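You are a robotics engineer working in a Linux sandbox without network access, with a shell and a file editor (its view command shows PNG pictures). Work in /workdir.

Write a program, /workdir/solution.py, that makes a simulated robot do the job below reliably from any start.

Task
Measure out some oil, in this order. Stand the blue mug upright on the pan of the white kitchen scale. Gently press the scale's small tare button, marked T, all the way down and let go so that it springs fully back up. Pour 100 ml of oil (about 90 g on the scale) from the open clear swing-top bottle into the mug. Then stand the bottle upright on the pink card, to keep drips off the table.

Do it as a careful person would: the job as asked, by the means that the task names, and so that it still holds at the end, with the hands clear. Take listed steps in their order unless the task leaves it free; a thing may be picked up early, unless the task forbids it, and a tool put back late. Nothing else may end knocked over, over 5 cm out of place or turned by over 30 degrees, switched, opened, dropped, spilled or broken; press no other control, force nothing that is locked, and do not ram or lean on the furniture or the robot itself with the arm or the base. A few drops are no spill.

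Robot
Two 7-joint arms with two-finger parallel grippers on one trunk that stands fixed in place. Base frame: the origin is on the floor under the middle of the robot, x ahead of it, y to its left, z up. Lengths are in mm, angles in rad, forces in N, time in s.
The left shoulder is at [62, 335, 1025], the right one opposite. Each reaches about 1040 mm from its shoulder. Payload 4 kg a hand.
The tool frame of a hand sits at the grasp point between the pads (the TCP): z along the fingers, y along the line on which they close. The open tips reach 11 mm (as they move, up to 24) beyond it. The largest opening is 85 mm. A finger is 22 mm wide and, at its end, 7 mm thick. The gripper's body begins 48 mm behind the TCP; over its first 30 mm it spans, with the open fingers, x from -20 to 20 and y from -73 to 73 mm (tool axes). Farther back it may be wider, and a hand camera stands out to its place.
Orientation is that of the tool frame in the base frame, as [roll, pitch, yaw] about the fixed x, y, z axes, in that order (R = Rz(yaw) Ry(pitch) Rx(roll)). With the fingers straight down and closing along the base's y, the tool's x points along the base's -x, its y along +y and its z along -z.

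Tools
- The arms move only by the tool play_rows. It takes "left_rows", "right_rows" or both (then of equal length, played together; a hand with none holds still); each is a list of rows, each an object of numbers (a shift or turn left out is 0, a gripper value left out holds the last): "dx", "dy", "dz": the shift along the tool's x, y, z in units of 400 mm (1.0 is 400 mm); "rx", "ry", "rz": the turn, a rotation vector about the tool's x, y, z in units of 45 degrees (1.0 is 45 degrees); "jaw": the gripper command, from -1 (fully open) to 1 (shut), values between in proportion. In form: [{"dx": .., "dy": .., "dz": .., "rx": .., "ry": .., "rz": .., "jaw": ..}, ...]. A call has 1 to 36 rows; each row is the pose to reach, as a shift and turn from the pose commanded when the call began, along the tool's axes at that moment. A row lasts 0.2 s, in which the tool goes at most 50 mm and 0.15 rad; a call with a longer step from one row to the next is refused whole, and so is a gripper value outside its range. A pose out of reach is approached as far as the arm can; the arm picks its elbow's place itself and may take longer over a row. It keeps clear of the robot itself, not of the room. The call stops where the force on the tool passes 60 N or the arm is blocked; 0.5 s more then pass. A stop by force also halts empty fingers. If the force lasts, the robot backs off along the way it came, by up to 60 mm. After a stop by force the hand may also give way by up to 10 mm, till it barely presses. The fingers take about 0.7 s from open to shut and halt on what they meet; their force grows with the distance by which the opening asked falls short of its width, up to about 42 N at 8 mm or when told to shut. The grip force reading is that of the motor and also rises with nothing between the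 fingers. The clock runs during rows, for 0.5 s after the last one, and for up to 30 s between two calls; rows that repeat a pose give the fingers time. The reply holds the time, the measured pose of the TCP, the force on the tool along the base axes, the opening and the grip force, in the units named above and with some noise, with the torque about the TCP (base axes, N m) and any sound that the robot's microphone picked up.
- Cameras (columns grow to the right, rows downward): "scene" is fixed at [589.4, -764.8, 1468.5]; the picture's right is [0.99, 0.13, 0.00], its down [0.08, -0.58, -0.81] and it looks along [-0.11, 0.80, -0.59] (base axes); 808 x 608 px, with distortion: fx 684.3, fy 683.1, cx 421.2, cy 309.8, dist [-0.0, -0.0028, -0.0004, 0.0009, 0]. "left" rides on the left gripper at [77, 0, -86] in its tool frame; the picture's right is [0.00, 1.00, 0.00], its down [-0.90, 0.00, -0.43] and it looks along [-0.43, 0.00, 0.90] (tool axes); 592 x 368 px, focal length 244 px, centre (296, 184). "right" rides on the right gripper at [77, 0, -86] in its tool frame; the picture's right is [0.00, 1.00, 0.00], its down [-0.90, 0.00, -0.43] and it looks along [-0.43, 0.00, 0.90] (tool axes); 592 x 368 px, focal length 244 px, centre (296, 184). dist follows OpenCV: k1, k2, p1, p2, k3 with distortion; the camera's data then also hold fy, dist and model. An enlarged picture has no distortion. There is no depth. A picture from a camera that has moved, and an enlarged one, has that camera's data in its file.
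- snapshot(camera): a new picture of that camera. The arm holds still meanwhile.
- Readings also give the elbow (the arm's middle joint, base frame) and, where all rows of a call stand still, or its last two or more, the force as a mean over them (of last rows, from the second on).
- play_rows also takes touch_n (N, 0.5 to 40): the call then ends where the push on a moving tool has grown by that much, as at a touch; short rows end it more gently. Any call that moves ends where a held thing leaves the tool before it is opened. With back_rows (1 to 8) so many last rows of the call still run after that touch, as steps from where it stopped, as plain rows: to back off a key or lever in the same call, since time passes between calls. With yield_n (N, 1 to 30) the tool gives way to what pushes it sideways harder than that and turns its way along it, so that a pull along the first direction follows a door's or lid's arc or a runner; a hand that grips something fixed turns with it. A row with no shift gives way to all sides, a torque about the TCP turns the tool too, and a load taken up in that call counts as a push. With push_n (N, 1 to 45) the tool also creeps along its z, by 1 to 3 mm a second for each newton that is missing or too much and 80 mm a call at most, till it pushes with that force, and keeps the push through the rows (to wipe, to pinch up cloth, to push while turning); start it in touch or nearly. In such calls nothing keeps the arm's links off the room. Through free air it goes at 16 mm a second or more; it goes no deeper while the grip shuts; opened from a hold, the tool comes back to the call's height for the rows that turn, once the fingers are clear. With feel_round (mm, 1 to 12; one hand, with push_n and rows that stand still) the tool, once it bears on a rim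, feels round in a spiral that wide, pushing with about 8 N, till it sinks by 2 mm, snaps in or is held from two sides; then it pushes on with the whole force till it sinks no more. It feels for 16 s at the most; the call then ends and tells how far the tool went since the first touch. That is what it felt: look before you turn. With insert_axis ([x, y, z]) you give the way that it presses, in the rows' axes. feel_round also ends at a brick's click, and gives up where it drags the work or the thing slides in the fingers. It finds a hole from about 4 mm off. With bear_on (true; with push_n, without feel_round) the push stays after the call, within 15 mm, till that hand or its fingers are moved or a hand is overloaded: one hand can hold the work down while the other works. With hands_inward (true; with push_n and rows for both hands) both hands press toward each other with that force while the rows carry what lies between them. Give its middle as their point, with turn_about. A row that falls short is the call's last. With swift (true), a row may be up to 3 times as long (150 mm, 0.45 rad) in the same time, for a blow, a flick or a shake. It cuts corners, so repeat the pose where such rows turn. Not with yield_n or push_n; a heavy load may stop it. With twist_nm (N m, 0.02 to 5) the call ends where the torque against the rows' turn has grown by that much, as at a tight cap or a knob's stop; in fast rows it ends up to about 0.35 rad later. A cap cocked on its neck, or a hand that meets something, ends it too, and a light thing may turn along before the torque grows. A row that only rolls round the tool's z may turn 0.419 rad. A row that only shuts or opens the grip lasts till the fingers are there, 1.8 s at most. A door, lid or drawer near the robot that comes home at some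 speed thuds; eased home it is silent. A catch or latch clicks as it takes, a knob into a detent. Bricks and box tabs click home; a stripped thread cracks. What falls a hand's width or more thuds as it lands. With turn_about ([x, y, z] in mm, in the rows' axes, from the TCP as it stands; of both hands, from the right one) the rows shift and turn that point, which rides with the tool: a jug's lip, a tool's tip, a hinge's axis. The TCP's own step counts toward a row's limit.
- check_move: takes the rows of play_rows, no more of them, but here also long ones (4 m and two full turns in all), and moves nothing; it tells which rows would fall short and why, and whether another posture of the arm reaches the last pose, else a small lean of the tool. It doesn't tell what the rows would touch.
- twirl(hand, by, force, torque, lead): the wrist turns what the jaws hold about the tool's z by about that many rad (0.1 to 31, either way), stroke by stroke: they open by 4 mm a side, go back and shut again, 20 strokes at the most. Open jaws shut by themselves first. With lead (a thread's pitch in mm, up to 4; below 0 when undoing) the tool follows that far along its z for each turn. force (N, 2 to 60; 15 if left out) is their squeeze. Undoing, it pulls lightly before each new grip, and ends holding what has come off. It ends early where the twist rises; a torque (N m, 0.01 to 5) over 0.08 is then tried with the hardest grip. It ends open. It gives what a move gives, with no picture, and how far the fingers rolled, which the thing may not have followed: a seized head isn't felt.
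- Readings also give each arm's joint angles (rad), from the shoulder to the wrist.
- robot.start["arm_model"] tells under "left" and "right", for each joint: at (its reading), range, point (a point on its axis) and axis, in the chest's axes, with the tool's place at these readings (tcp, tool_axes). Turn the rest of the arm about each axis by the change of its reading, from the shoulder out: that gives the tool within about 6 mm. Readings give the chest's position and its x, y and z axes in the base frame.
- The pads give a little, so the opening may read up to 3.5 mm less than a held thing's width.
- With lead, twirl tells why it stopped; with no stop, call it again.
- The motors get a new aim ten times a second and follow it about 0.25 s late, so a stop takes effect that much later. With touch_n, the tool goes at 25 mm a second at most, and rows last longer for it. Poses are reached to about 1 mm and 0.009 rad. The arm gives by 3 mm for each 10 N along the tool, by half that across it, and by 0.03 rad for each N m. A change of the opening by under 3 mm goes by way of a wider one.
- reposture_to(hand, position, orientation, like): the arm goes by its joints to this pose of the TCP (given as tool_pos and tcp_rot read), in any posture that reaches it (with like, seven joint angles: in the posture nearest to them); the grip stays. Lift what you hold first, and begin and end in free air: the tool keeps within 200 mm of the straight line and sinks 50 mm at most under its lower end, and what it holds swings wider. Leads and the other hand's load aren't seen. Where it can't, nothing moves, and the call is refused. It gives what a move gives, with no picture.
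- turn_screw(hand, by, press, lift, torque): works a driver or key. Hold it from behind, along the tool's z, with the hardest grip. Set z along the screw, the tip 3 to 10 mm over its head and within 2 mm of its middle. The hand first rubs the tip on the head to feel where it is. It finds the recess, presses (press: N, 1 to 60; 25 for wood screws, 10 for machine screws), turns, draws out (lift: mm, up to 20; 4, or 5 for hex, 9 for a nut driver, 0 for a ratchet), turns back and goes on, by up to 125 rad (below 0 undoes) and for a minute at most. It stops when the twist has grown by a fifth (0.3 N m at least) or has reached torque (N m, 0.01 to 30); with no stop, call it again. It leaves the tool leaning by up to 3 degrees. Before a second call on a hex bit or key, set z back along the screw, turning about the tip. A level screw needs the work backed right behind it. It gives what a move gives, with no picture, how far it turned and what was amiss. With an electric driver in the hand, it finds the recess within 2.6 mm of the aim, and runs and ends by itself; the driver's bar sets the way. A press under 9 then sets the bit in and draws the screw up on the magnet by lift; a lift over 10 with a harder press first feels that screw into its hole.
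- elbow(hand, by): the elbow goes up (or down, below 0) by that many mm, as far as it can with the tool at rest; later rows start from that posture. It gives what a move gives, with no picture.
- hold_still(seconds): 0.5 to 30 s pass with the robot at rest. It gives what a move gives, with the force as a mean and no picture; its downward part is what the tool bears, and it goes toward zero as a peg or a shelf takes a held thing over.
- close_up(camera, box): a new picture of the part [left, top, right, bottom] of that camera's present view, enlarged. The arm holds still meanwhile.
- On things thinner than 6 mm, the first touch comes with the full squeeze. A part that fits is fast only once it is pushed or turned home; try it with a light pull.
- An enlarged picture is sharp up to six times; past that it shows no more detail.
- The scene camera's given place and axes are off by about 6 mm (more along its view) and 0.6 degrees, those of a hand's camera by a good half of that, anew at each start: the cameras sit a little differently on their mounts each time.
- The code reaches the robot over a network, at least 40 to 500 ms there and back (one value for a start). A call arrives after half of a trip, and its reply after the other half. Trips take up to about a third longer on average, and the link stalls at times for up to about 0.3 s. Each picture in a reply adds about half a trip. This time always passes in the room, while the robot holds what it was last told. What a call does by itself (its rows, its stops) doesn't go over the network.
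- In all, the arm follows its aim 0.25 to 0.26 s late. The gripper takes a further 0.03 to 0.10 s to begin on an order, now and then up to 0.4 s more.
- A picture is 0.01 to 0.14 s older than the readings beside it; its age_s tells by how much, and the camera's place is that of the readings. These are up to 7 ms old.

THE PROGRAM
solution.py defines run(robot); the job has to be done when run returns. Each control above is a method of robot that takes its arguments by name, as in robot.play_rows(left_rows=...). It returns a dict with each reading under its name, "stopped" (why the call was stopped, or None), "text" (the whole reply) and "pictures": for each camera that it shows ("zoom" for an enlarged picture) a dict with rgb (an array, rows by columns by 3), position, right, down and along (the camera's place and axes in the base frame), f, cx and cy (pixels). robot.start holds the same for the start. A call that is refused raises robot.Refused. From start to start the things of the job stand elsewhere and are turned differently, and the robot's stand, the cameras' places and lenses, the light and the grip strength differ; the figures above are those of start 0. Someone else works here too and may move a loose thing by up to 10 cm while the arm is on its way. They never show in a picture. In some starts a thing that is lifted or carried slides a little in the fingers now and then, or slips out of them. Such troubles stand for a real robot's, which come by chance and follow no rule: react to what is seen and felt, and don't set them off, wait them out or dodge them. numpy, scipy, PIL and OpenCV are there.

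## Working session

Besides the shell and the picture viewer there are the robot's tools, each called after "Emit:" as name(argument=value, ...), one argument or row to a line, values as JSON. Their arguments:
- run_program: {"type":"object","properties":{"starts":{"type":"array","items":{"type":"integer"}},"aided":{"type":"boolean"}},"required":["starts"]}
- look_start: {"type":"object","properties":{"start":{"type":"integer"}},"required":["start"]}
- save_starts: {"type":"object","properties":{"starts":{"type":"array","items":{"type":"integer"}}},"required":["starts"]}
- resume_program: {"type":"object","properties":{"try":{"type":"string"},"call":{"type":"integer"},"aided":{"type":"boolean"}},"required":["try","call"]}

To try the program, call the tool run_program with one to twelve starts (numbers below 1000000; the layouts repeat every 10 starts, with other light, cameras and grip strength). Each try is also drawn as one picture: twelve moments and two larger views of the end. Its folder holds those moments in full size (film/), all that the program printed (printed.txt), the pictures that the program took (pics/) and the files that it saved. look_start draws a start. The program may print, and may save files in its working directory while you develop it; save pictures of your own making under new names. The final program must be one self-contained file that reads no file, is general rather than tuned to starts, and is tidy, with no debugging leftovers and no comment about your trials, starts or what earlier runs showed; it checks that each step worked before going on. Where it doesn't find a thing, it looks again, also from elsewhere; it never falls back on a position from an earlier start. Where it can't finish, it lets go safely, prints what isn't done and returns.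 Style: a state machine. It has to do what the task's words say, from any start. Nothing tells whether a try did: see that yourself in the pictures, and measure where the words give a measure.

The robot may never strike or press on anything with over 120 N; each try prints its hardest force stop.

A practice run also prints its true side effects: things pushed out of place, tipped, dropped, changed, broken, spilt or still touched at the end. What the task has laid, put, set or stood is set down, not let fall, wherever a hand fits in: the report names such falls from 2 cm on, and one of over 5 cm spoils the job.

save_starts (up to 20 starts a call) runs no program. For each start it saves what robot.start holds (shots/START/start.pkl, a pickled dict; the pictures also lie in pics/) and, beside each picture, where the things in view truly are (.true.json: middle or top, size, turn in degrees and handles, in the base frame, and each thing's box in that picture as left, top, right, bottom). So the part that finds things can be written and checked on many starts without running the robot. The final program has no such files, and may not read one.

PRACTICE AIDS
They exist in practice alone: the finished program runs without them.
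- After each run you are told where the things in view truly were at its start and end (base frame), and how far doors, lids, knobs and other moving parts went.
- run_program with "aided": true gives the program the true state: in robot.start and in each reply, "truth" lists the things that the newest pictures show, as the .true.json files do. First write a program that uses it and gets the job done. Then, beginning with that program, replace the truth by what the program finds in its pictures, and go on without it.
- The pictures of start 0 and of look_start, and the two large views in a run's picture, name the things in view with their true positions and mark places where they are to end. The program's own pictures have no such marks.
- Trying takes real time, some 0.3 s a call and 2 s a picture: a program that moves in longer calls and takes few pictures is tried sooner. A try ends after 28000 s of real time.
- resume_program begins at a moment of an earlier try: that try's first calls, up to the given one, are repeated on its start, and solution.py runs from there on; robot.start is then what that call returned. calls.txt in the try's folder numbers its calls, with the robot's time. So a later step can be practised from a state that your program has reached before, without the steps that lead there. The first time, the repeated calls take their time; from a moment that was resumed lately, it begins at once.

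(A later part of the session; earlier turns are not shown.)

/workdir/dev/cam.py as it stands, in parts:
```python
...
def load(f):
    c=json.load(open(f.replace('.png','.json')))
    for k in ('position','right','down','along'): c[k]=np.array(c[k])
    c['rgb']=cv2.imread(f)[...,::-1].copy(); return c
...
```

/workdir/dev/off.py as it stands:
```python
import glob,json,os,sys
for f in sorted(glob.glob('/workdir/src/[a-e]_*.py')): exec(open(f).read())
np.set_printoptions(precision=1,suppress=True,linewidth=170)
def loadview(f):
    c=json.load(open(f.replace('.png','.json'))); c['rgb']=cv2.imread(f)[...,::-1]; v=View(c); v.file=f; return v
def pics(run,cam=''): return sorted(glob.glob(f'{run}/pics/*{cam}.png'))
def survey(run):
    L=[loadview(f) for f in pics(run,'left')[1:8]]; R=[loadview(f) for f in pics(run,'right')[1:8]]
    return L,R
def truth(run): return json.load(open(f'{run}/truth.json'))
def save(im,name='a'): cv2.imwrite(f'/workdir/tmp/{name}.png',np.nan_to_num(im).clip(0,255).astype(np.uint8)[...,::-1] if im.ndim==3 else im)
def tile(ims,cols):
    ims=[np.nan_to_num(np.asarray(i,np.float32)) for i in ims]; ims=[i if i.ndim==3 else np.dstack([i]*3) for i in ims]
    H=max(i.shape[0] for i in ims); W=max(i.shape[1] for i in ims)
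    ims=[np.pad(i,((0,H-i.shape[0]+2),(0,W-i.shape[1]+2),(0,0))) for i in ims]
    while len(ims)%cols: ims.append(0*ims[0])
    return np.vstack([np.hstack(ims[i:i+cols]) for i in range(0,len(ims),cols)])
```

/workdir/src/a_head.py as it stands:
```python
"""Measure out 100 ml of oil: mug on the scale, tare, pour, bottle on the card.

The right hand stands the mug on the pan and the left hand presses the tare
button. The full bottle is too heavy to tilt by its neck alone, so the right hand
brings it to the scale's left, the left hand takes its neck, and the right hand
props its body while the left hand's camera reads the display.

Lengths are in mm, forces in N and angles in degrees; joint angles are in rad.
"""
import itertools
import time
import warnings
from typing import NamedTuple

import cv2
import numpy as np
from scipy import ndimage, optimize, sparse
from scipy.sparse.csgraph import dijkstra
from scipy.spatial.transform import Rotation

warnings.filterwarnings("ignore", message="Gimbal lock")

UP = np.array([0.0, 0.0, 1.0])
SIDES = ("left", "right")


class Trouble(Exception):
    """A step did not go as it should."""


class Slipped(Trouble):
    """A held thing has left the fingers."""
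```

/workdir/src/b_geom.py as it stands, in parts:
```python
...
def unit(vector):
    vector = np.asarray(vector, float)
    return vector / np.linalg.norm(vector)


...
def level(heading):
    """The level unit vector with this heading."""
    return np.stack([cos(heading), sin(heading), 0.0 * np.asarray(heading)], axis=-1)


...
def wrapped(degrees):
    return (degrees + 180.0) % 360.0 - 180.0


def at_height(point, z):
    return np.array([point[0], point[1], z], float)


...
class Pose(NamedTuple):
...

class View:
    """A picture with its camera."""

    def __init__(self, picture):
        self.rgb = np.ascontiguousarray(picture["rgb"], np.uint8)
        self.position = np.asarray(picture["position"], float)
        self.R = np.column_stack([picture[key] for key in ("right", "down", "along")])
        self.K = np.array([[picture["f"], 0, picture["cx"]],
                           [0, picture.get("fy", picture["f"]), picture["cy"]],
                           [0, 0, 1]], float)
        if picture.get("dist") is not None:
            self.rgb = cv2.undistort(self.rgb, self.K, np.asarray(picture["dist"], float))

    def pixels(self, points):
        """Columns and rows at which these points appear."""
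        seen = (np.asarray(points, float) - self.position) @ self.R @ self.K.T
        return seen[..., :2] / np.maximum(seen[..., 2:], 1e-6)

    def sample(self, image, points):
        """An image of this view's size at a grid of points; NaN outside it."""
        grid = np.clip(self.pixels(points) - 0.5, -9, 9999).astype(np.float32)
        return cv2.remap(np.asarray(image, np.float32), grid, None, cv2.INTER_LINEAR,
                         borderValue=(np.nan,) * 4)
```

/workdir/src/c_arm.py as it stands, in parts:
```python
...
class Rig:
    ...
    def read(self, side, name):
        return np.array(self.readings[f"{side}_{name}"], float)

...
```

View /workdir/tmp/a.png

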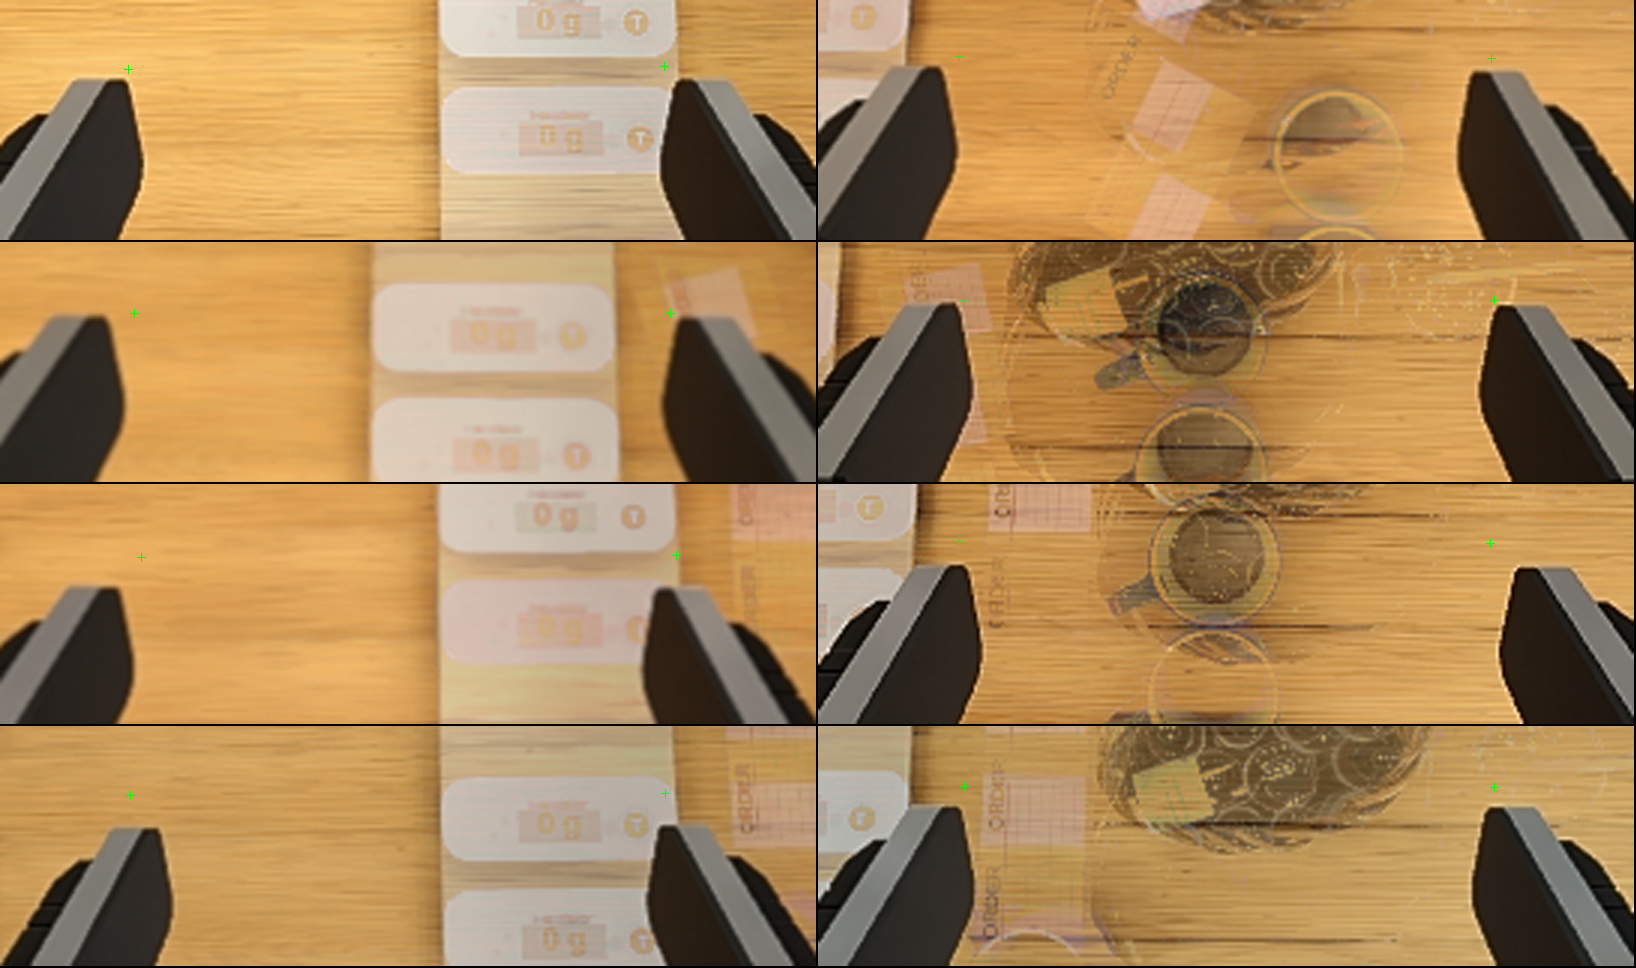

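```bash
cd /workdir; python - <<'E'
s=open('src/b_geom.py').read()
open('src/b_geom.py','w').write(s[:s.index('class View:')])
s=open('src/a_head.py').read()
s=s.replace('''SIDES = ("left", "right")
''','''SIDES = ("left", "right")

# The things, as seen from their own foot.
TABLE = 800.0                       # height of the table top
SCALE_SIZE = (220.0, 170.0)         # from the display's edge to the back, and across
PAN_TOP = TABLE + 18
BUTTON_TOP = PAN_TOP + 3
BUTTON_AT = (-86.0, -55.0)          # from the scale's middle, toward its back and its left
DISPLAY_AT = (-86.0, 2.0)
PAN_AT = (18.0, 0.0)
CARD_SIZE = (127.0, 76.0)
MUG_RADIUS, MUG_HEIGHT, MUG_HANDLE = 39.0, 95.0, 77.0
BOTTLE_RADIUS, BOTTLE_HEIGHT, OIL_RADIUS, OIL_LEVEL = 48.5, 260.0, 45.0, 123.0
''')
open('src/a_head.py','w').write(s)
E
cat > src/d_see.py <<'E'
# ---------------------------------------------------------------- pictures

WOOD_TINT = np.exp([0.215, 0.0, -0.465])    # the table's colour where white is neutral
FINGERTIP = np.array([11.0, 0.0, 11.0])     # between the open tips, on the camera's side


def ramp(values, zero, one):
    return np.clip((values - zero) / (one - zero), 0, 1)


def mean_of_seen(values, share=0.6):
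    """The mean along the last axis; NaN where too few of the values were in view."""
    seen = np.isfinite(values)
    mean = np.nansum(values, -1) / np.maximum(seen.sum(-1), 1)
    return np.where(seen.mean(-1) >= share, mean, np.nan)


def flat_grid(centre, half, step, heading=0.0):
    """Level points round a centre; columns run along the heading, rows to its left."""
    along, across = (np.arange(-size, size + 1e-6, step) for size in half)
    return centre + along[None, :, None] * level(heading) + across[:, None, None] * level(heading + 90)


class View:
    """A picture with its camera, and the part of it that the open fingers leave clear."""

    def __init__(self, picture, tool=None):
        self.rgb = np.asarray(picture["rgb"], np.float32)
        self.position = np.asarray(picture["position"], float)
        self.R = np.column_stack([picture[key] for key in ("right", "down", "along")])
        self.K = np.array([[picture["f"], 0, picture["cx"]],
                           [0, picture.get("fy", picture["f"]), picture["cy"]],
                           [0, 0, 1]], float)
        if picture.get("dist") is not None:
            self.rgb = cv2.undistort(self.rgb, self.K, np.asarray(picture["dist"], float))
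        self.clear = np.ones(self.rgb.shape[:2], bool)
        self.tool = tool
        if tool is not None:
            column, row = self.pixels(tool.p + tool.R @ FINGERTIP).astype(int)
            self.clear[row - 6:] = False
            self.clear[:row + 110, column - 76:column + 76] = True

    def pixels(self, points):
        """Columns and rows at which these points appear."""
        seen = (np.asarray(points, float) - self.position) @ self.R @ self.K.T
        return seen[..., :2] / np.maximum(seen[..., 2:], 1e-6)

    def pixel_size(self, point):
        return np.linalg.norm(point - self.position) / self.K[0, 0]

    def sample(self, image, points):
        """An image of this view at a grid of points; NaN where they are out of view."""
        clear = self.clear if image.ndim == 2 else self.clear[..., None]
        grid = np.clip(self.pixels(points) - 0.5, -9, 9999).astype(np.float32)
        return cv2.remap(np.where(clear, image, np.nan).astype(np.float32), grid, None,
                         cv2.INTER_LINEAR, borderValue=(np.nan,) * 4)

    def round_about(self, feet, turns, radius, height):
        """Points on circles round upright axes; the turns count from the side facing the camera."""
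        toward = self.position - feet
        facing = np.degrees(np.arctan2(toward[:, 1], toward[:, 0]))
        turns, radius, height = (part.ravel() for part in np.meshgrid(turns, radius, height))
        return feet[:, None] + level(facing[:, None] + turns) * radius[:, None] + UP * height[:, None]

    @cached_property
    def tints(self):
        """Red and blue against green, as logarithms, and the brightness."""
        red, green, blue = np.moveaxis(np.log(cv2.GaussianBlur(self.rgb, (0, 0), 0.6) + 4), -1, 0)
        return red - green, blue - green, self.rgb.max(-1)

    @cached_property
    def blue(self):
        red, blue, light = self.tints
        return ramp(blue - red, 0.05, 0.6) * ramp(light, 25, 50)

    @cached_property
    def white(self):
        red, blue, light = self.tints
        return ramp(np.hypot(red, blue / 2), 0.13, 0.07) * ramp(light, 60, 100)

    @cached_property
    def pink(self):
        red, blue, light = self.tints
        return ramp(np.hypot(red - 0.14, (blue - 0.06) / 2.5), 0.11, 0.06) * ramp(light, 70, 110)

    @cached_property
    def amber(self):
        red, blue, light = self.tints
        return ramp(red + 0.3 * blue, 0.14, 0.3) * ramp(red, 1.0, 0.8) * ramp(light, 70, 110)


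class Calibration:
    """A hand camera's colour cast and sideways error, from its pictures of the table."""

    def __init__(self, views):
        wood = np.median([np.median(view.rgb[view.clear], 0) for view in views], 0)
        self.gain = WOOD_TINT * wood[1] / wood
        view = views[0]
        tip = view.tool.p + view.tool.R @ FINGERTIP
        column, row = view.pixels(tip)
        strip = np.s_[int(row) + 15:int(row) + 45]
        warmth = np.max([other.rgb[strip][..., 0] - other.rgb[strip][..., 2] for other in views], 0)
        is_finger = warmth < 0.45 * (wood[0] - wood[2])
        middle = int(column)
        left = middle - 60 - is_finger[:, middle - 61::-1].argmax(1)
        right = middle + 60 + is_finger[:, middle + 60:].argmax(1)
        error = (column - np.median((left + right) / 2)) * view.pixel_size(tip)
        self.sideways = error if abs(error) < 8 else 0.0

    def apply(self, view):
        view.rgb = view.rgb * self.gain.astype(np.float32)
        view.position = view.position + view.R[:, 0] * self.sideways
        return view


# ---------------------------------------------------------------- finding things

class Scale(NamedTuple):
    middle: np.ndarray
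    heading: float                  # from the display toward the back

    def point(self, offset, z=PAN_TOP):
        return at_height(self.middle + offset[0] * level(self.heading)
                         + offset[1] * level(self.heading + 90), z)


class Mug(NamedTuple):
    foot: np.ndarray
    handle: float                   # heading of the handle


def overhead(views, layer, grid):
    """The median of what the views show at the points of a level grid; 0 where none does."""
    stack = np.array([view.sample(layer(view), grid) for view in views])
    count = np.isfinite(stack).sum(0)
    median = np.take_along_axis(np.sort(stack, 0), (count // 2)[None], 0)[0]
    return np.nan_to_num(median)


def find_rectangle(views, layer, size, around, reach):
    """Middle and lengthwise heading of a level patch of this colour and size, or None."""
    step = 2.0
    grid = flat_grid(around, reach, step)
    mask = ndimage.binary_closing(overhead(views, layer, grid) > 0.5, iterations=2)
    mask = ndimage.binary_opening(ndimage.binary_fill_holes(mask), iterations=4)
    best, least = None, 0.3
    for contour in cv2.findContours(mask.astype(np.uint8), cv2.RETR_EXTERNAL, cv2.CHAIN_APPROX_NONE)[0]:
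        middle, sides, heading = cv2.minAreaRect(contour)
        if sides[0] < sides[1]:
            sides, heading = sides[::-1], heading + 90
        misfit = np.abs((np.array(sides) + 1) * step / size - 1).sum()
        if misfit < least and cv2.contourArea(contour) > 0.7 * sides[0] * sides[1]:
            best, least = (grid[0, 0] + np.array([*middle, 0]) * step, heading), misfit
    return best


def find_button(views, around, reach):
    """The black tare button on the white scale near a point, or None."""
    step = 0.5
    grid = flat_grid(at_height(around, BUTTON_TOP), (reach + 14, reach + 14), step)
    light = np.log(overhead(views, lambda view: view.tints[2], grid) + 20)
    radius = np.hypot(*np.mgrid[-26:27, -26:27]) * step
    disc, ring = (radius > 5) & (radius < 8.5), (radius > 10.5) & (radius < 13)
    contrast = cv2.filter2D(light, -1, ring / ring.sum() - disc / disc.sum())[28:-28, 28:-28]
    best = np.unravel_index(contrast.argmax(), contrast.shape)
    return grid[28:-28, 28:-28][best] if contrast[best] > 0.25 else None


def find_scale(views, around, reach):
    found = find_rectangle(views, lambda view: view.white, SCALE_SIZE, at_height(around, PAN_TOP), reach)
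    if found is not None:
        for turn in (0, 180):
            scale = Scale(found[0], wrapped(found[1] + turn))
            if find_button(views, scale.point(BUTTON_AT), 10) is not None:
                return scale
    return None


def find_card(views, around, reach):
    found = find_rectangle(views, lambda view: view.pink, CARD_SIZE, at_height(around, TABLE), reach)
    return None if found is None else found[0]


def search(likeness, views, around, reach, steps):
    """The foot at which an upright thing's likeness in the views is best, coarse to fine."""
    for step in steps:
        feet = flat_grid(around, reach, step).reshape(-1, 3)
        scores = np.array([likeness(view, feet, max(step / 2, view.pixel_size(around))) for view in views])
        total = np.nansum(scores, 0) / np.maximum(np.isfinite(scores).sum(0), min(len(views), 3))
        around, reach = feet[total.argmax()], (2 * step, 2 * step)
    return around, total.max()


def mug_likeness(view, feet, blur):
    """A white inside with a blue edge, and a blue wall that ends at the mug's width."""
    def seen(layer, *where):
        return mean_of_seen(view.sample(layer, view.round_about(feet, *where)))
    turns, gap = np.arange(0, 360, 12), 0.6 + blur
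    edge = (seen(view.blue, turns, 37.5 + gap, MUG_HEIGHT - 1)
            - seen(view.blue, turns, 37.5 - gap, MUG_HEIGHT - 1))
    inside = seen(view.white, turns, 35 - gap, MUG_HEIGHT)
    return edge + 0.3 * inside * ramp(edge, 0, 0.2)


def find_mug(views, around, reach):
    """The mug, standing at the height of the point round which to look, or None."""
    foot, score = search(mug_likeness, views, around, reach, (6.0, 1.5, 0.4))
    if score < 0.25:
        return None
    headings = np.arange(0, 360, 3.0)
    handle = foot + level(headings)[:, None] * np.arange(50, 69, 3.0)[:, None] + UP * 82
    blue = mean_of_seen(overhead(views, lambda view: view.blue, handle))
    return Mug(foot, wrapped(headings[ndimage.gaussian_filter1d(blue, 2, mode="wrap").argmax()]))


def bottle_likeness(view, feet, blur):
    """Amber within the outline of the standing oil, and none outside it."""
    def seen(*where):
        return mean_of_seen(view.sample(view.amber, view.round_about(feet, *where)))
    gap = 1 + blur
    top, wall = np.arange(90, 271, 10), OIL_LEVEL - np.arange(10, 61, 10)
    outline = [seen(top, OIL_RADIUS + side, OIL_LEVEL) + seen((-85, 85), OIL_RADIUS + side, wall)
               for side in (-gap, gap)]
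    return (outline[0] - outline[1] + seen(np.arange(0, 360, 45), (15, 30), OIL_LEVEL)) / 3


def find_bottle(views, around, reach):
    foot, score = search(bottle_likeness, views, at_height(around, TABLE), reach, (8.0, 2.0, 0.5))
    return foot if score > 0.3 else None


E
sed -i 's/^from typing import NamedTuple/from functools import cached_property\nfrom typing import NamedTuple/' src/a_head.py
cat >> dev/off.py <<'E'
def toolof(v):
    c=unit([-0.43,0,0.9]); Rc=np.column_stack([[0,1,0],np.cross(c,[0,1,0]),c])
    R=v.R@Rc.T; return Pose(v.position-R@np.array([77,0,-86.]),R)
def loadview(f,hand=True):
    c=json.load(open(f.replace('.png','.json'))); c['rgb']=cv2.imread(f)[...,::-1]; v=View(c)
    if hand and not f.endswith(('zoom.png','scene.png')): v=View(c,toolof(v))
    v.file=f; return v
def calibrated(run,n=7):
    out=[];cals={}
    for side in SIDES:
        V=[loadview(f) for f in pics(run,side)[1:n+1]]; cal=Calibration(V); cals[side]=cal; out.append([cal.apply(v) for v in V])
    return out[0],out[1],cals
E
cat > dev/t4.py <<'E'
exec(open('/workdir/dev/off.py').read())
for run in sorted(glob.glob('runs/013*')):
    T=truth(run); L,R,cals=calibrated(run); V=L+R; t=time.time()
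    mid=np.array([650,-50,800.]); reach=(400,520)
    e=lambda p,q: None if p is None else (p-np.array(q))[:2]
    sc=find_scale(V,mid,reach); t1=time.time()
    card=find_card(V,mid,reach); t2=time.time()
    m=find_mug(V,mid,reach); t3=time.time(); b=find_bottle(V,mid,reach); t4=time.time()
    M=np.array(T['mug']['centre'])-19*level(T['mug']['yaw'])
    print(run[-2:],'cal',round(cals['left'].sideways,1),round(cals['right'].sideways,1),'scale',sc and (e(sc.middle,T['kitchen scale']['centre']),round(sc.heading,1)),'card',e(card,T['order card']['centre']),'mug',m and (e(m.foot,M),float(wrapped(m.handle-T['mug']['yaw']))),'bottle',e(b,T['swing-top bottle']['centre']),np.diff([t,t1,t2,t3,t4]))
E
python dev/t4.py
```

```text
Traceback (most recent call last):
  File "/workdir/dev/t4.py", line 10, in <module>
    print(run[-2:],'cal',round(cals['left'].sideways,1),round(cals['right'].sideways,1),'scale',sc and (e(sc.middle,T['kitchen scale']['centre']),round(sc.heading,1)),'card',e(card,T['order card']['centre']),'mug',m and (e(m.foot,M),float(wrapped(m.handle-T['mug']['yaw']))),'bottle',e(b,T['swing-top bottle']['centre']),np.diff([t,t1,t2,t3,t4]))
                                                                                                                    ~^^^^^^^^^^^^^^^^^
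KeyError: 'kitchen scale'
```

```bash
cd /workdir; sed -i "s/T\['kitchen scale'\]\['centre'\]/np.array(T['kitchen scale pan']['top'])-[18,0,0]/" dev/t4.py; python dev/t4.py
```

```text
30 cal 1.0 2.9 scale (array([ 3., -1.]), 0.0) card [2.1 0.1] mug (array([ 0.1, -0.5]), 0.0) bottle [-1.5 -2. ] [1.6 0.5 7.9 3.4]
31 cal 2.2 0.0 scale (array([ 5., -2.]), 0.0) card [ 5.9 -0.5] mug None bottle [0.5 0.5] [0.6 0.2 7.4 3.6]
33 cal 3.1 -2.4 scale (array([-3.,  0.]), 0.0) card [0. 0.] mug (array([-2.7,  0.6]), 2.0) bottle [-2.5 -1.5] [0.7 0.3 6.5 3.3]
34 cal -0.2 0.5 scale (array([-1., -1.]), 0.0) card [0. 3.] mug (array([0.8, 2.5]), 54.0) bottle [-8.   7.5] [0.9 0.3 6.5 3.3]
35 cal -3.1 -1.4 scale (array([ 2., -2.]), 0.0) card [ 5. -2.] mug (array([ 7.5, -0.8]), 2.0) bottle [ 1. -1.] [0.8 0.3 6.6 3.4]
36 cal -2.2 1.2 scale (array([-1., -1.]), 0.0) card [-1.3 -0.5] mug (array([-1. , -2.6]), 0.0) bottle [-2.   6.5] [0.7 0.4 6.9 3. ]
37 cal -1.7 -0.2 scale None card [ 3.1 -0.8] mug (array([ 8.8, -3.8]), 167.0) bottle [-10.5  -3. ] [0.7 0.4 6.4 3.2]
39 cal -3.1 0.2 scale (array([0., 2.]), 0.0) card [1. 2.] mug (array([0.7, 3.1]), -1.0) bottle [-3.   0.5] [0.6 0.3 6.6 2.9]
```

```bash
cd /workdir; cat > dev/t5.py <<'E'
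exec(open('/workdir/dev/off.py').read())
def crop(v,im,P,h=45,k=3):
    u,w=v.pixels(P).astype(int); im=im if im.ndim==3 else np.dstack([im*255]*3)
    im=np.where(v.clear[...,None],im,im*0.5+[60,0,0])
    if not(0<=u<592 and 0<=w<368): return np.zeros((2*h*k,2*h*k,3))
    return cv2.resize(np.pad(im,((h,h),(h,h),(0,0)))[w:w+2*h,u:u+2*h].astype(np.float32),None,fx=k,fy=k,interpolation=cv2.INTER_CUBIC)
if __name__=='__main__':
  out=[]
  for s in (31,37):
    run=f'runs/013_start{s}'; T=truth(run); L,R,cals=calibrated(run)
    M=np.array(T['mug']['centre'])
    for v in (R[3],R[6],L[6]): out+=[crop(v,v.rgb,M),crop(v,v.blue,M)]
  for s in (34,37):
    run=f'runs/013_start{s}'; T=truth(run); L,R,cals=calibrated(run)
    B=np.array(T['swing-top bottle']['centre'])
    for v in (R[0],R[2],L[1]): out+=[crop(v,v.rgb,B),crop(v,v.amber,B)]
  g=flat_grid(np.array([550,50,818.]),(200,200),1.5); out+=[overhead(L+R,lambda v:v.white,g)*255,overhead(L+R,lambda v:v.tints[2],g)]
  save(tile(out,6))
E
python dev/t5.py
```

```text
(no output)
```

View /workdir/tmp/a.png

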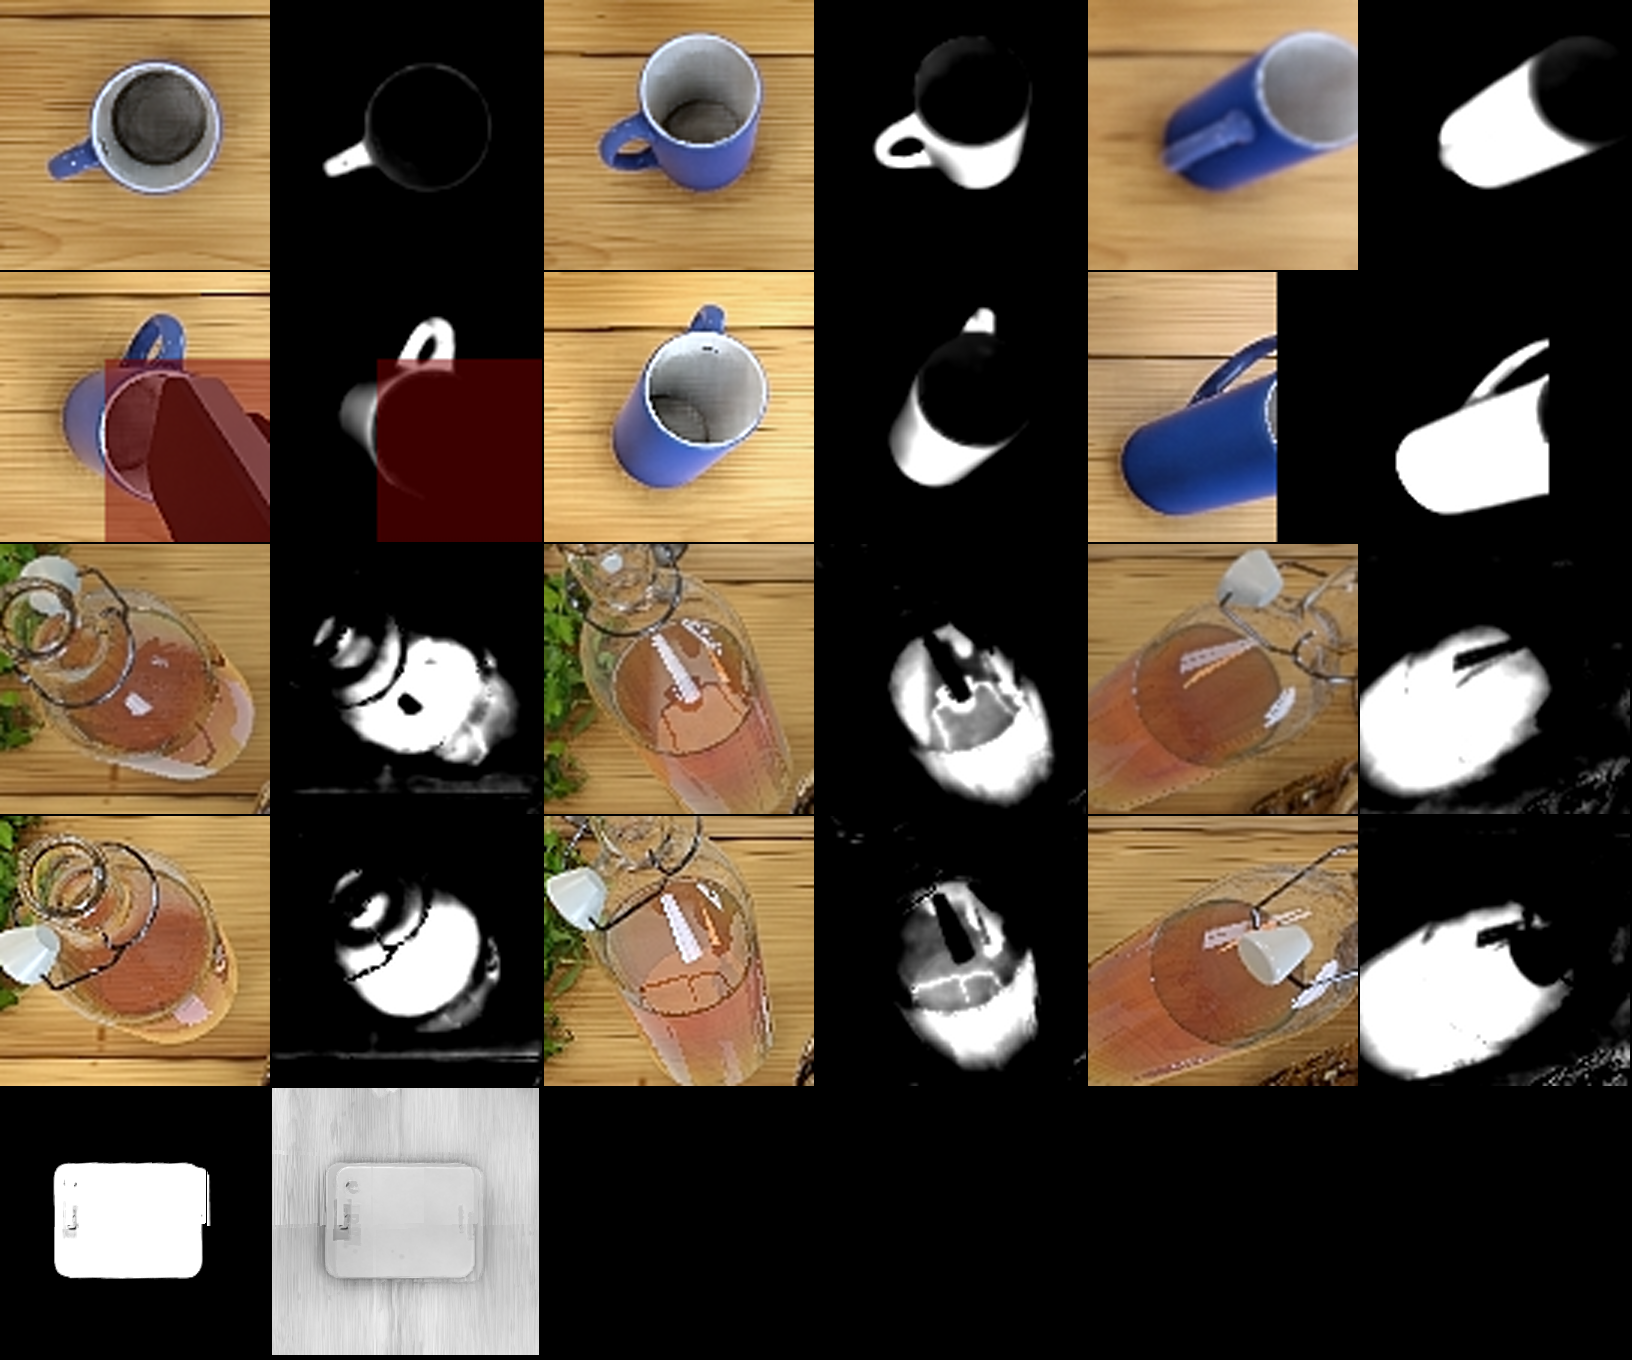

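```bash
cd /workdir; cat > dev/t6.py <<'E'
exec(open('/workdir/dev/off.py').read())
F=pics('runs/011_start10','zoom'); vals=[0,10,16,19,22,25,38,47,53,59,66,84,96,105,113,123,119,119]
out=[];D=np.array([514,102,818.])
for f,n in zip(F,vals):
    v=loadview(f); g=flat_grid(D,(42,20),0.25,-90)[::-1]
    out.append(v.sample(v.rgb,g))
np.save('tmp/disp.npy',np.array(out)); save(tile(out,5))
E
python dev/t6.py
```

```text
(no output)
```

View /workdir/tmp/a.png

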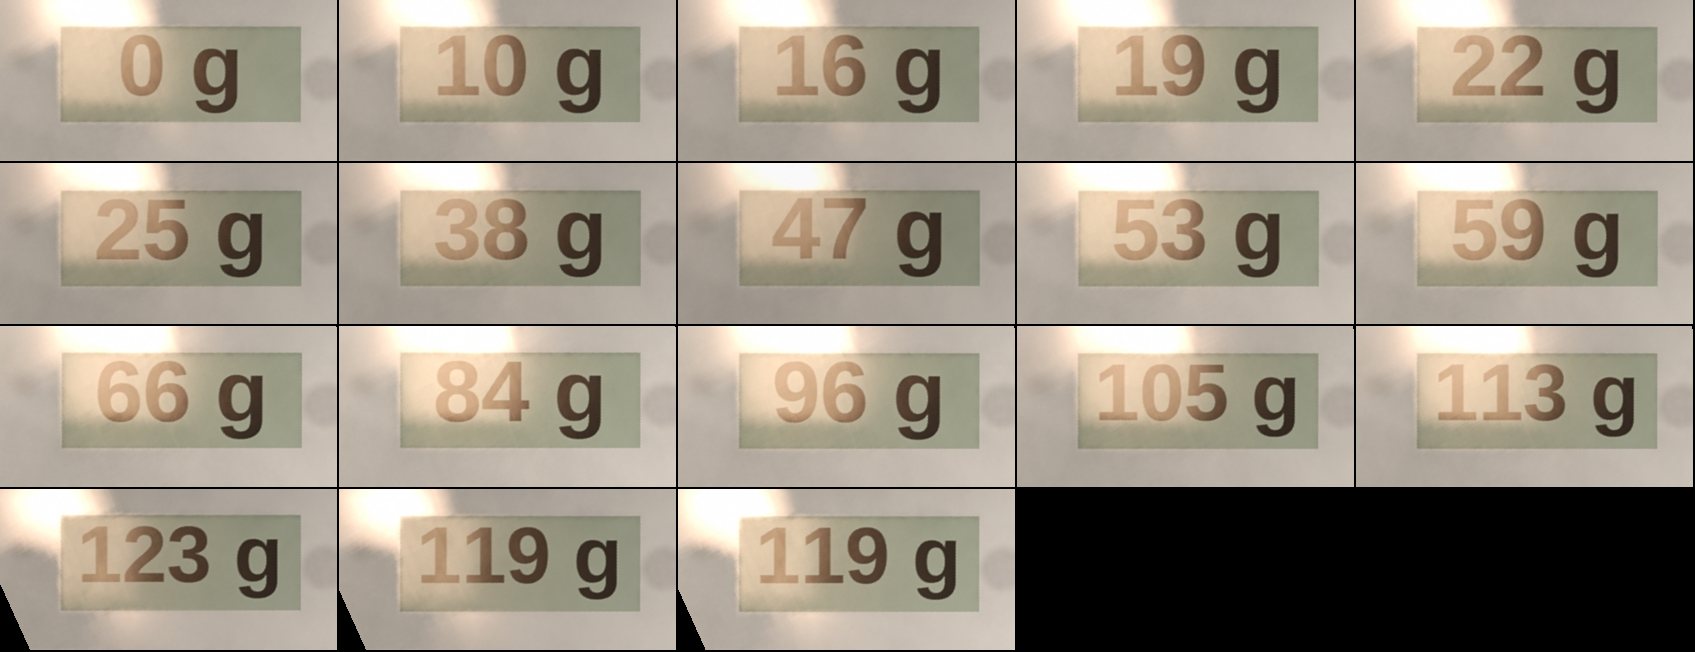

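```bash
cd /workdir && ls -la . src dev runs | head -120 && cat src/a_head.py src/b_geom.py
```

```text
.:
total 48
drwxr-xr-x  9 agent agent  4096 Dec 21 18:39 .
drwxr-xr-x 22 root  root   4096 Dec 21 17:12 ..
drwxr-xr-x  2 agent agent  4096 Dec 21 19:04 dev
drwxr-xr-x  2 agent agent  4096 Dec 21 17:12 pics
drwxr-xr-x 30 agent agent  4096 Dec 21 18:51 runs
drwxr-xr-x 22 agent agent  4096 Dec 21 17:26 shots
-rw-r--r--  1 agent agent 11301 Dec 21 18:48 solution.py
drwxr-xr-x  2 agent agent  4096 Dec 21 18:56 src
drwxr-xr-x  3 agent agent  4096 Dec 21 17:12 start0
drwxr-xr-x  2 agent agent  4096 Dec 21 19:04 tmp

dev:
total 116
drwxr-xr-x 2 agent agent 4096 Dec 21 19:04 .
drwxr-xr-x 9 agent agent 4096 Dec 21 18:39 ..
-rw-r--r-- 1 agent agent  578 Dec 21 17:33 cam.py
-rw-r--r-- 1 agent agent  906 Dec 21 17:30 e1.py
-rw-r--r-- 1 agent agent 1049 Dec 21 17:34 e2.py
-rw-r--r-- 1 agent agent 1037 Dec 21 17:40 e3.py
-rw-r--r-- 1 agent agent  577 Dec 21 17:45 e4.py
-rw-r--r-- 1 agent agent 1863 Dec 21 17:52 e5.py
-rw-r--r-- 1 agent agent 3255 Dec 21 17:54 e6.py
-rw-r--r-- 1 agent agent 1527 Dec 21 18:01 e7.py
-rw-r--r-- 1 agent agent  601 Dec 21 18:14 e8.py
-rw-r--r-- 1 agent agent  727 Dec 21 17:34 k1.py
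-rw-r--r-- 1 agent agent 2518 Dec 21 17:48 k2.py
-rw-r--r-- 1 agent agent 2535 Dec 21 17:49 k3.py
-rw-r--r-- 1 agent agent  379 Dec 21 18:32 k4.py
-rw-r--r-- 1 agent agent 5666 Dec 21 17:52 lib.py
-rwxr-xr-x 1 agent agent  106 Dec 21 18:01 mk.sh
-rw-r--r-- 1 agent agent 1680 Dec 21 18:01 model10.py
-rw-r--r-- 1 agent agent  806 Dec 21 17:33 mont.py
-rw-r--r-- 1 agent agent 1721 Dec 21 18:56 off.py
-rw-r--r-- 1 agent agent  755 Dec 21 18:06 pour.py
-rw-r--r-- 1 agent agent  666 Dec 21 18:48 s1.py
-rw-r--r-- 1 agent agent 1898 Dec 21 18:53 t1.py
-rw-r--r-- 1 agent agent  951 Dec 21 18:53 t2.py
-rw-r--r-- 1 agent agent  856 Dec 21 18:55 t3.py
-rw-r--r-- 1 agent agent  871 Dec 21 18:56 t4.py
-rw-r--r-- 1 agent agent  997 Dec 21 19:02 t5.py
-rw-r--r-- 1 agent agent  347 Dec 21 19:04 t6.py

runs:
total 120
drwxr-xr-x 30 agent agent 4096 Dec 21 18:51 .
drwxr-xr-x  9 agent agent 4096 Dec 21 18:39 ..
drwxr-xr-x  4 agent agent 4096 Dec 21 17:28 002_start10
drwxr-xr-x  4 agent agent 4096 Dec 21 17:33 003_start10
drwxr-xr-x  4 agent agent 4096 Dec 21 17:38 004_start10
drwxr-xr-x  4 agent agent 4096 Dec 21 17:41 005_start10
drwxr-xr-x  4 agent agent 4096 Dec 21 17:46 006_start10
drwxr-xr-x  4 agent agent 4096 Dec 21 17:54 007_start10
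drwxr-xr-x  4 agent agent 4096 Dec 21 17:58 008_start10
drwxr-xr-x  4 agent agent 4096 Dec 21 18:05 009_start10
drwxr-xr-x  4 agent agent 4096 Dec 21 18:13 010_start10
drwxr-xr-x  4 agent agent 4096 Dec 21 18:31 011_start10
drwxr-xr-x  4 agent agent 4096 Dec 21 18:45 012_start20
drwxr-xr-x  4 agent agent 4096 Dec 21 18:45 012_start21
drwxr-xr-x  4 agent agent 4096 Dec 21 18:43 012_start22
drwxr-xr-x  4 agent agent 4096 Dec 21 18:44 012_start23
drwxr-xr-x  4 agent agent 4096 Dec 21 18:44 012_start24
drwxr-xr-x  4 agent agent 4096 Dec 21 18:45 012_start25
drwxr-xr-x  4 agent agent 4096 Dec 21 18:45 012_start26
drwxr-xr-x  4 agent agent 4096 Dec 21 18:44 012_start27
drwxr-xr-x  4 agent agent 4096 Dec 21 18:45 012_start28
drwxr-xr-x  4 agent agent 4096 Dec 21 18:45 012_start29
drwxr-xr-x  4 agent agent 4096 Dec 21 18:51 013_start30
drwxr-xr-x  4 agent agent 4096 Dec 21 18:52 013_start31
drwxr-xr-x  4 agent agent 4096 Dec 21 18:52 013_start33
drwxr-xr-x  4 agent agent 4096 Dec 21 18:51 013_start34
drwxr-xr-x  4 agent agent 4096 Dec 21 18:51 013_start35
drwxr-xr-x  4 agent agent 4096 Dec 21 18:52 013_start36
drwxr-xr-x  4 agent agent 4096 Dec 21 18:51 013_start37
drwxr-xr-x  4 agent agent 4096 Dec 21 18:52 013_start39

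src:
total 36
drwxr-xr-x 2 agent agent  4096 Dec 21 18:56 .
drwxr-xr-x 9 agent agent  4096 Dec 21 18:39 ..
-rw-r--r-- 1 agent agent  1536 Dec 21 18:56 a_head.py
-rw-r--r-- 1 agent agent  2239 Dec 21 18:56 b_geom.py
-rw-r--r-- 1 agent agent  6242 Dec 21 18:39 c_arm.py
-rw-r--r-- 1 agent agent 10467 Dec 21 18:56 d_see.py
"""Measure out 100 ml of oil: mug on the scale, tare, pour, bottle on the card.

The right hand stands the mug on the pan and the left hand presses the tare
button. The full bottle is too heavy to tilt by its neck alone, so the right hand
brings it to the scale's left, the left hand takes its neck, and the right hand
props its body while the left hand's camera reads the display.

Lengths are in mm, forces in N and angles in degrees; joint angles are in rad.
"""
import itertools
import time
import warnings
from functools import cached_property
from typing import NamedTuple

import cv2
import numpy as np
from scipy import ndimage, optimize, sparse
from scipy.sparse.csgraph import dijkstra
from scipy.spatial.transform import Rotation

warnings.filterwarnings("ignore", message="Gimbal lock")

UP = np.array([0.0, 0.0, 1.0])
SIDES = ("left", "right")

# The things, as seen from their own foot.
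TABLE = 800.0                       # height of the table top
SCALE_SIZE = (220.0, 170.0)         # from the display's edge to the back, and across
PAN_TOP = TABLE + 18
BUTTON_TOP = PAN_TOP + 3
BUTTON_AT = (-86.0, -55.0)          # from the scale's middle, toward its back and its left
DISPLAY_AT = (-86.0, 2.0)
PAN_AT = (18.0, 0.0)
CARD_SIZE = (127.0, 76.0)
MUG_RADIUS, MUG_HEIGHT, MUG_HANDLE = 39.0, 95.0, 77.0
BOTTLE_RADIUS, BOTTLE_HEIGHT, OIL_RADIUS, OIL_LEVEL = 48.5, 260.0, 45.0, 123.0


class Trouble(Exception):
    """A step did not go as it should."""


class Slipped(Trouble):
    """A held thing has left the fingers."""


# ---------------------------------------------------------------- geometry

def unit(vector):
    vector = np.asarray(vector, float)
    return vector / np.linalg.norm(vector)


def sin(degrees):
    return np.sin(np.radians(degrees))


def cos(degrees):
    return np.cos(np.radians(degrees))


def level(heading):
    """The level unit vector with this heading."""
    return np.stack([cos(heading), sin(heading), 0.0 * np.asarray(heading)], axis=-1)


def heading_of(vector):
    return float(np.degrees(np.arctan2(vector[1], vector[0])))


def wrapped(degrees):
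    return (degrees + 180.0) % 360.0 - 180.0


def at_height(point, z):
    return np.array([point[0], point[1], z], float)


def apart(a, b):
    """The distance of two points, seen from above."""
    return float(np.hypot(a[0] - b[0], a[1] - b[1]))


def axes(z, x):
    """Tool axes with the fingers along z and the camera on the side of x."""
    z = unit(z)
    x = unit(x - z * (x @ z))
    return np.column_stack([x, np.cross(z, x), z])


def leaning(heading, lean, camera=1):
    """Fingers down and leaning toward the heading; the camera ahead (1) or behind (-1)."""
    return axes(level(heading) * sin(lean) - UP * cos(lean), camera * level(heading))


def lying(heading):
    """Fingers level along the heading, the camera on top."""
    return axes(level(heading), UP)


class Pose(NamedTuple):
    p: np.ndarray
    R: np.ndarray

    def shifted(self, shift):
        return Pose(self.p + shift, self.R)

    def raised(self, mm):
        return self.shifted(UP * mm)

    def backed(self, mm):
        return self.shifted(-self.R[:, 2] * mm)

    def turn_to(self, other):
        return Rotation.from_matrix(self.R.T @ other.R).as_rotvec()

    def line_to(self, other, step=30.0, turn=6.0):
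        """Evenly spaced poses up to the other one, this one left out."""
        whole = self.turn_to(other)
        count = int(np.ceil(max(1, np.linalg.norm(other.p - self.p) / step,
                                np.degrees(np.linalg.norm(whole)) / turn)))
        return [Pose(self.p + (other.p - self.p) * share,
                     self.R @ Rotation.from_rotvec(whole * share).as_matrix())
                for share in np.arange(1, count + 1) / count]
```

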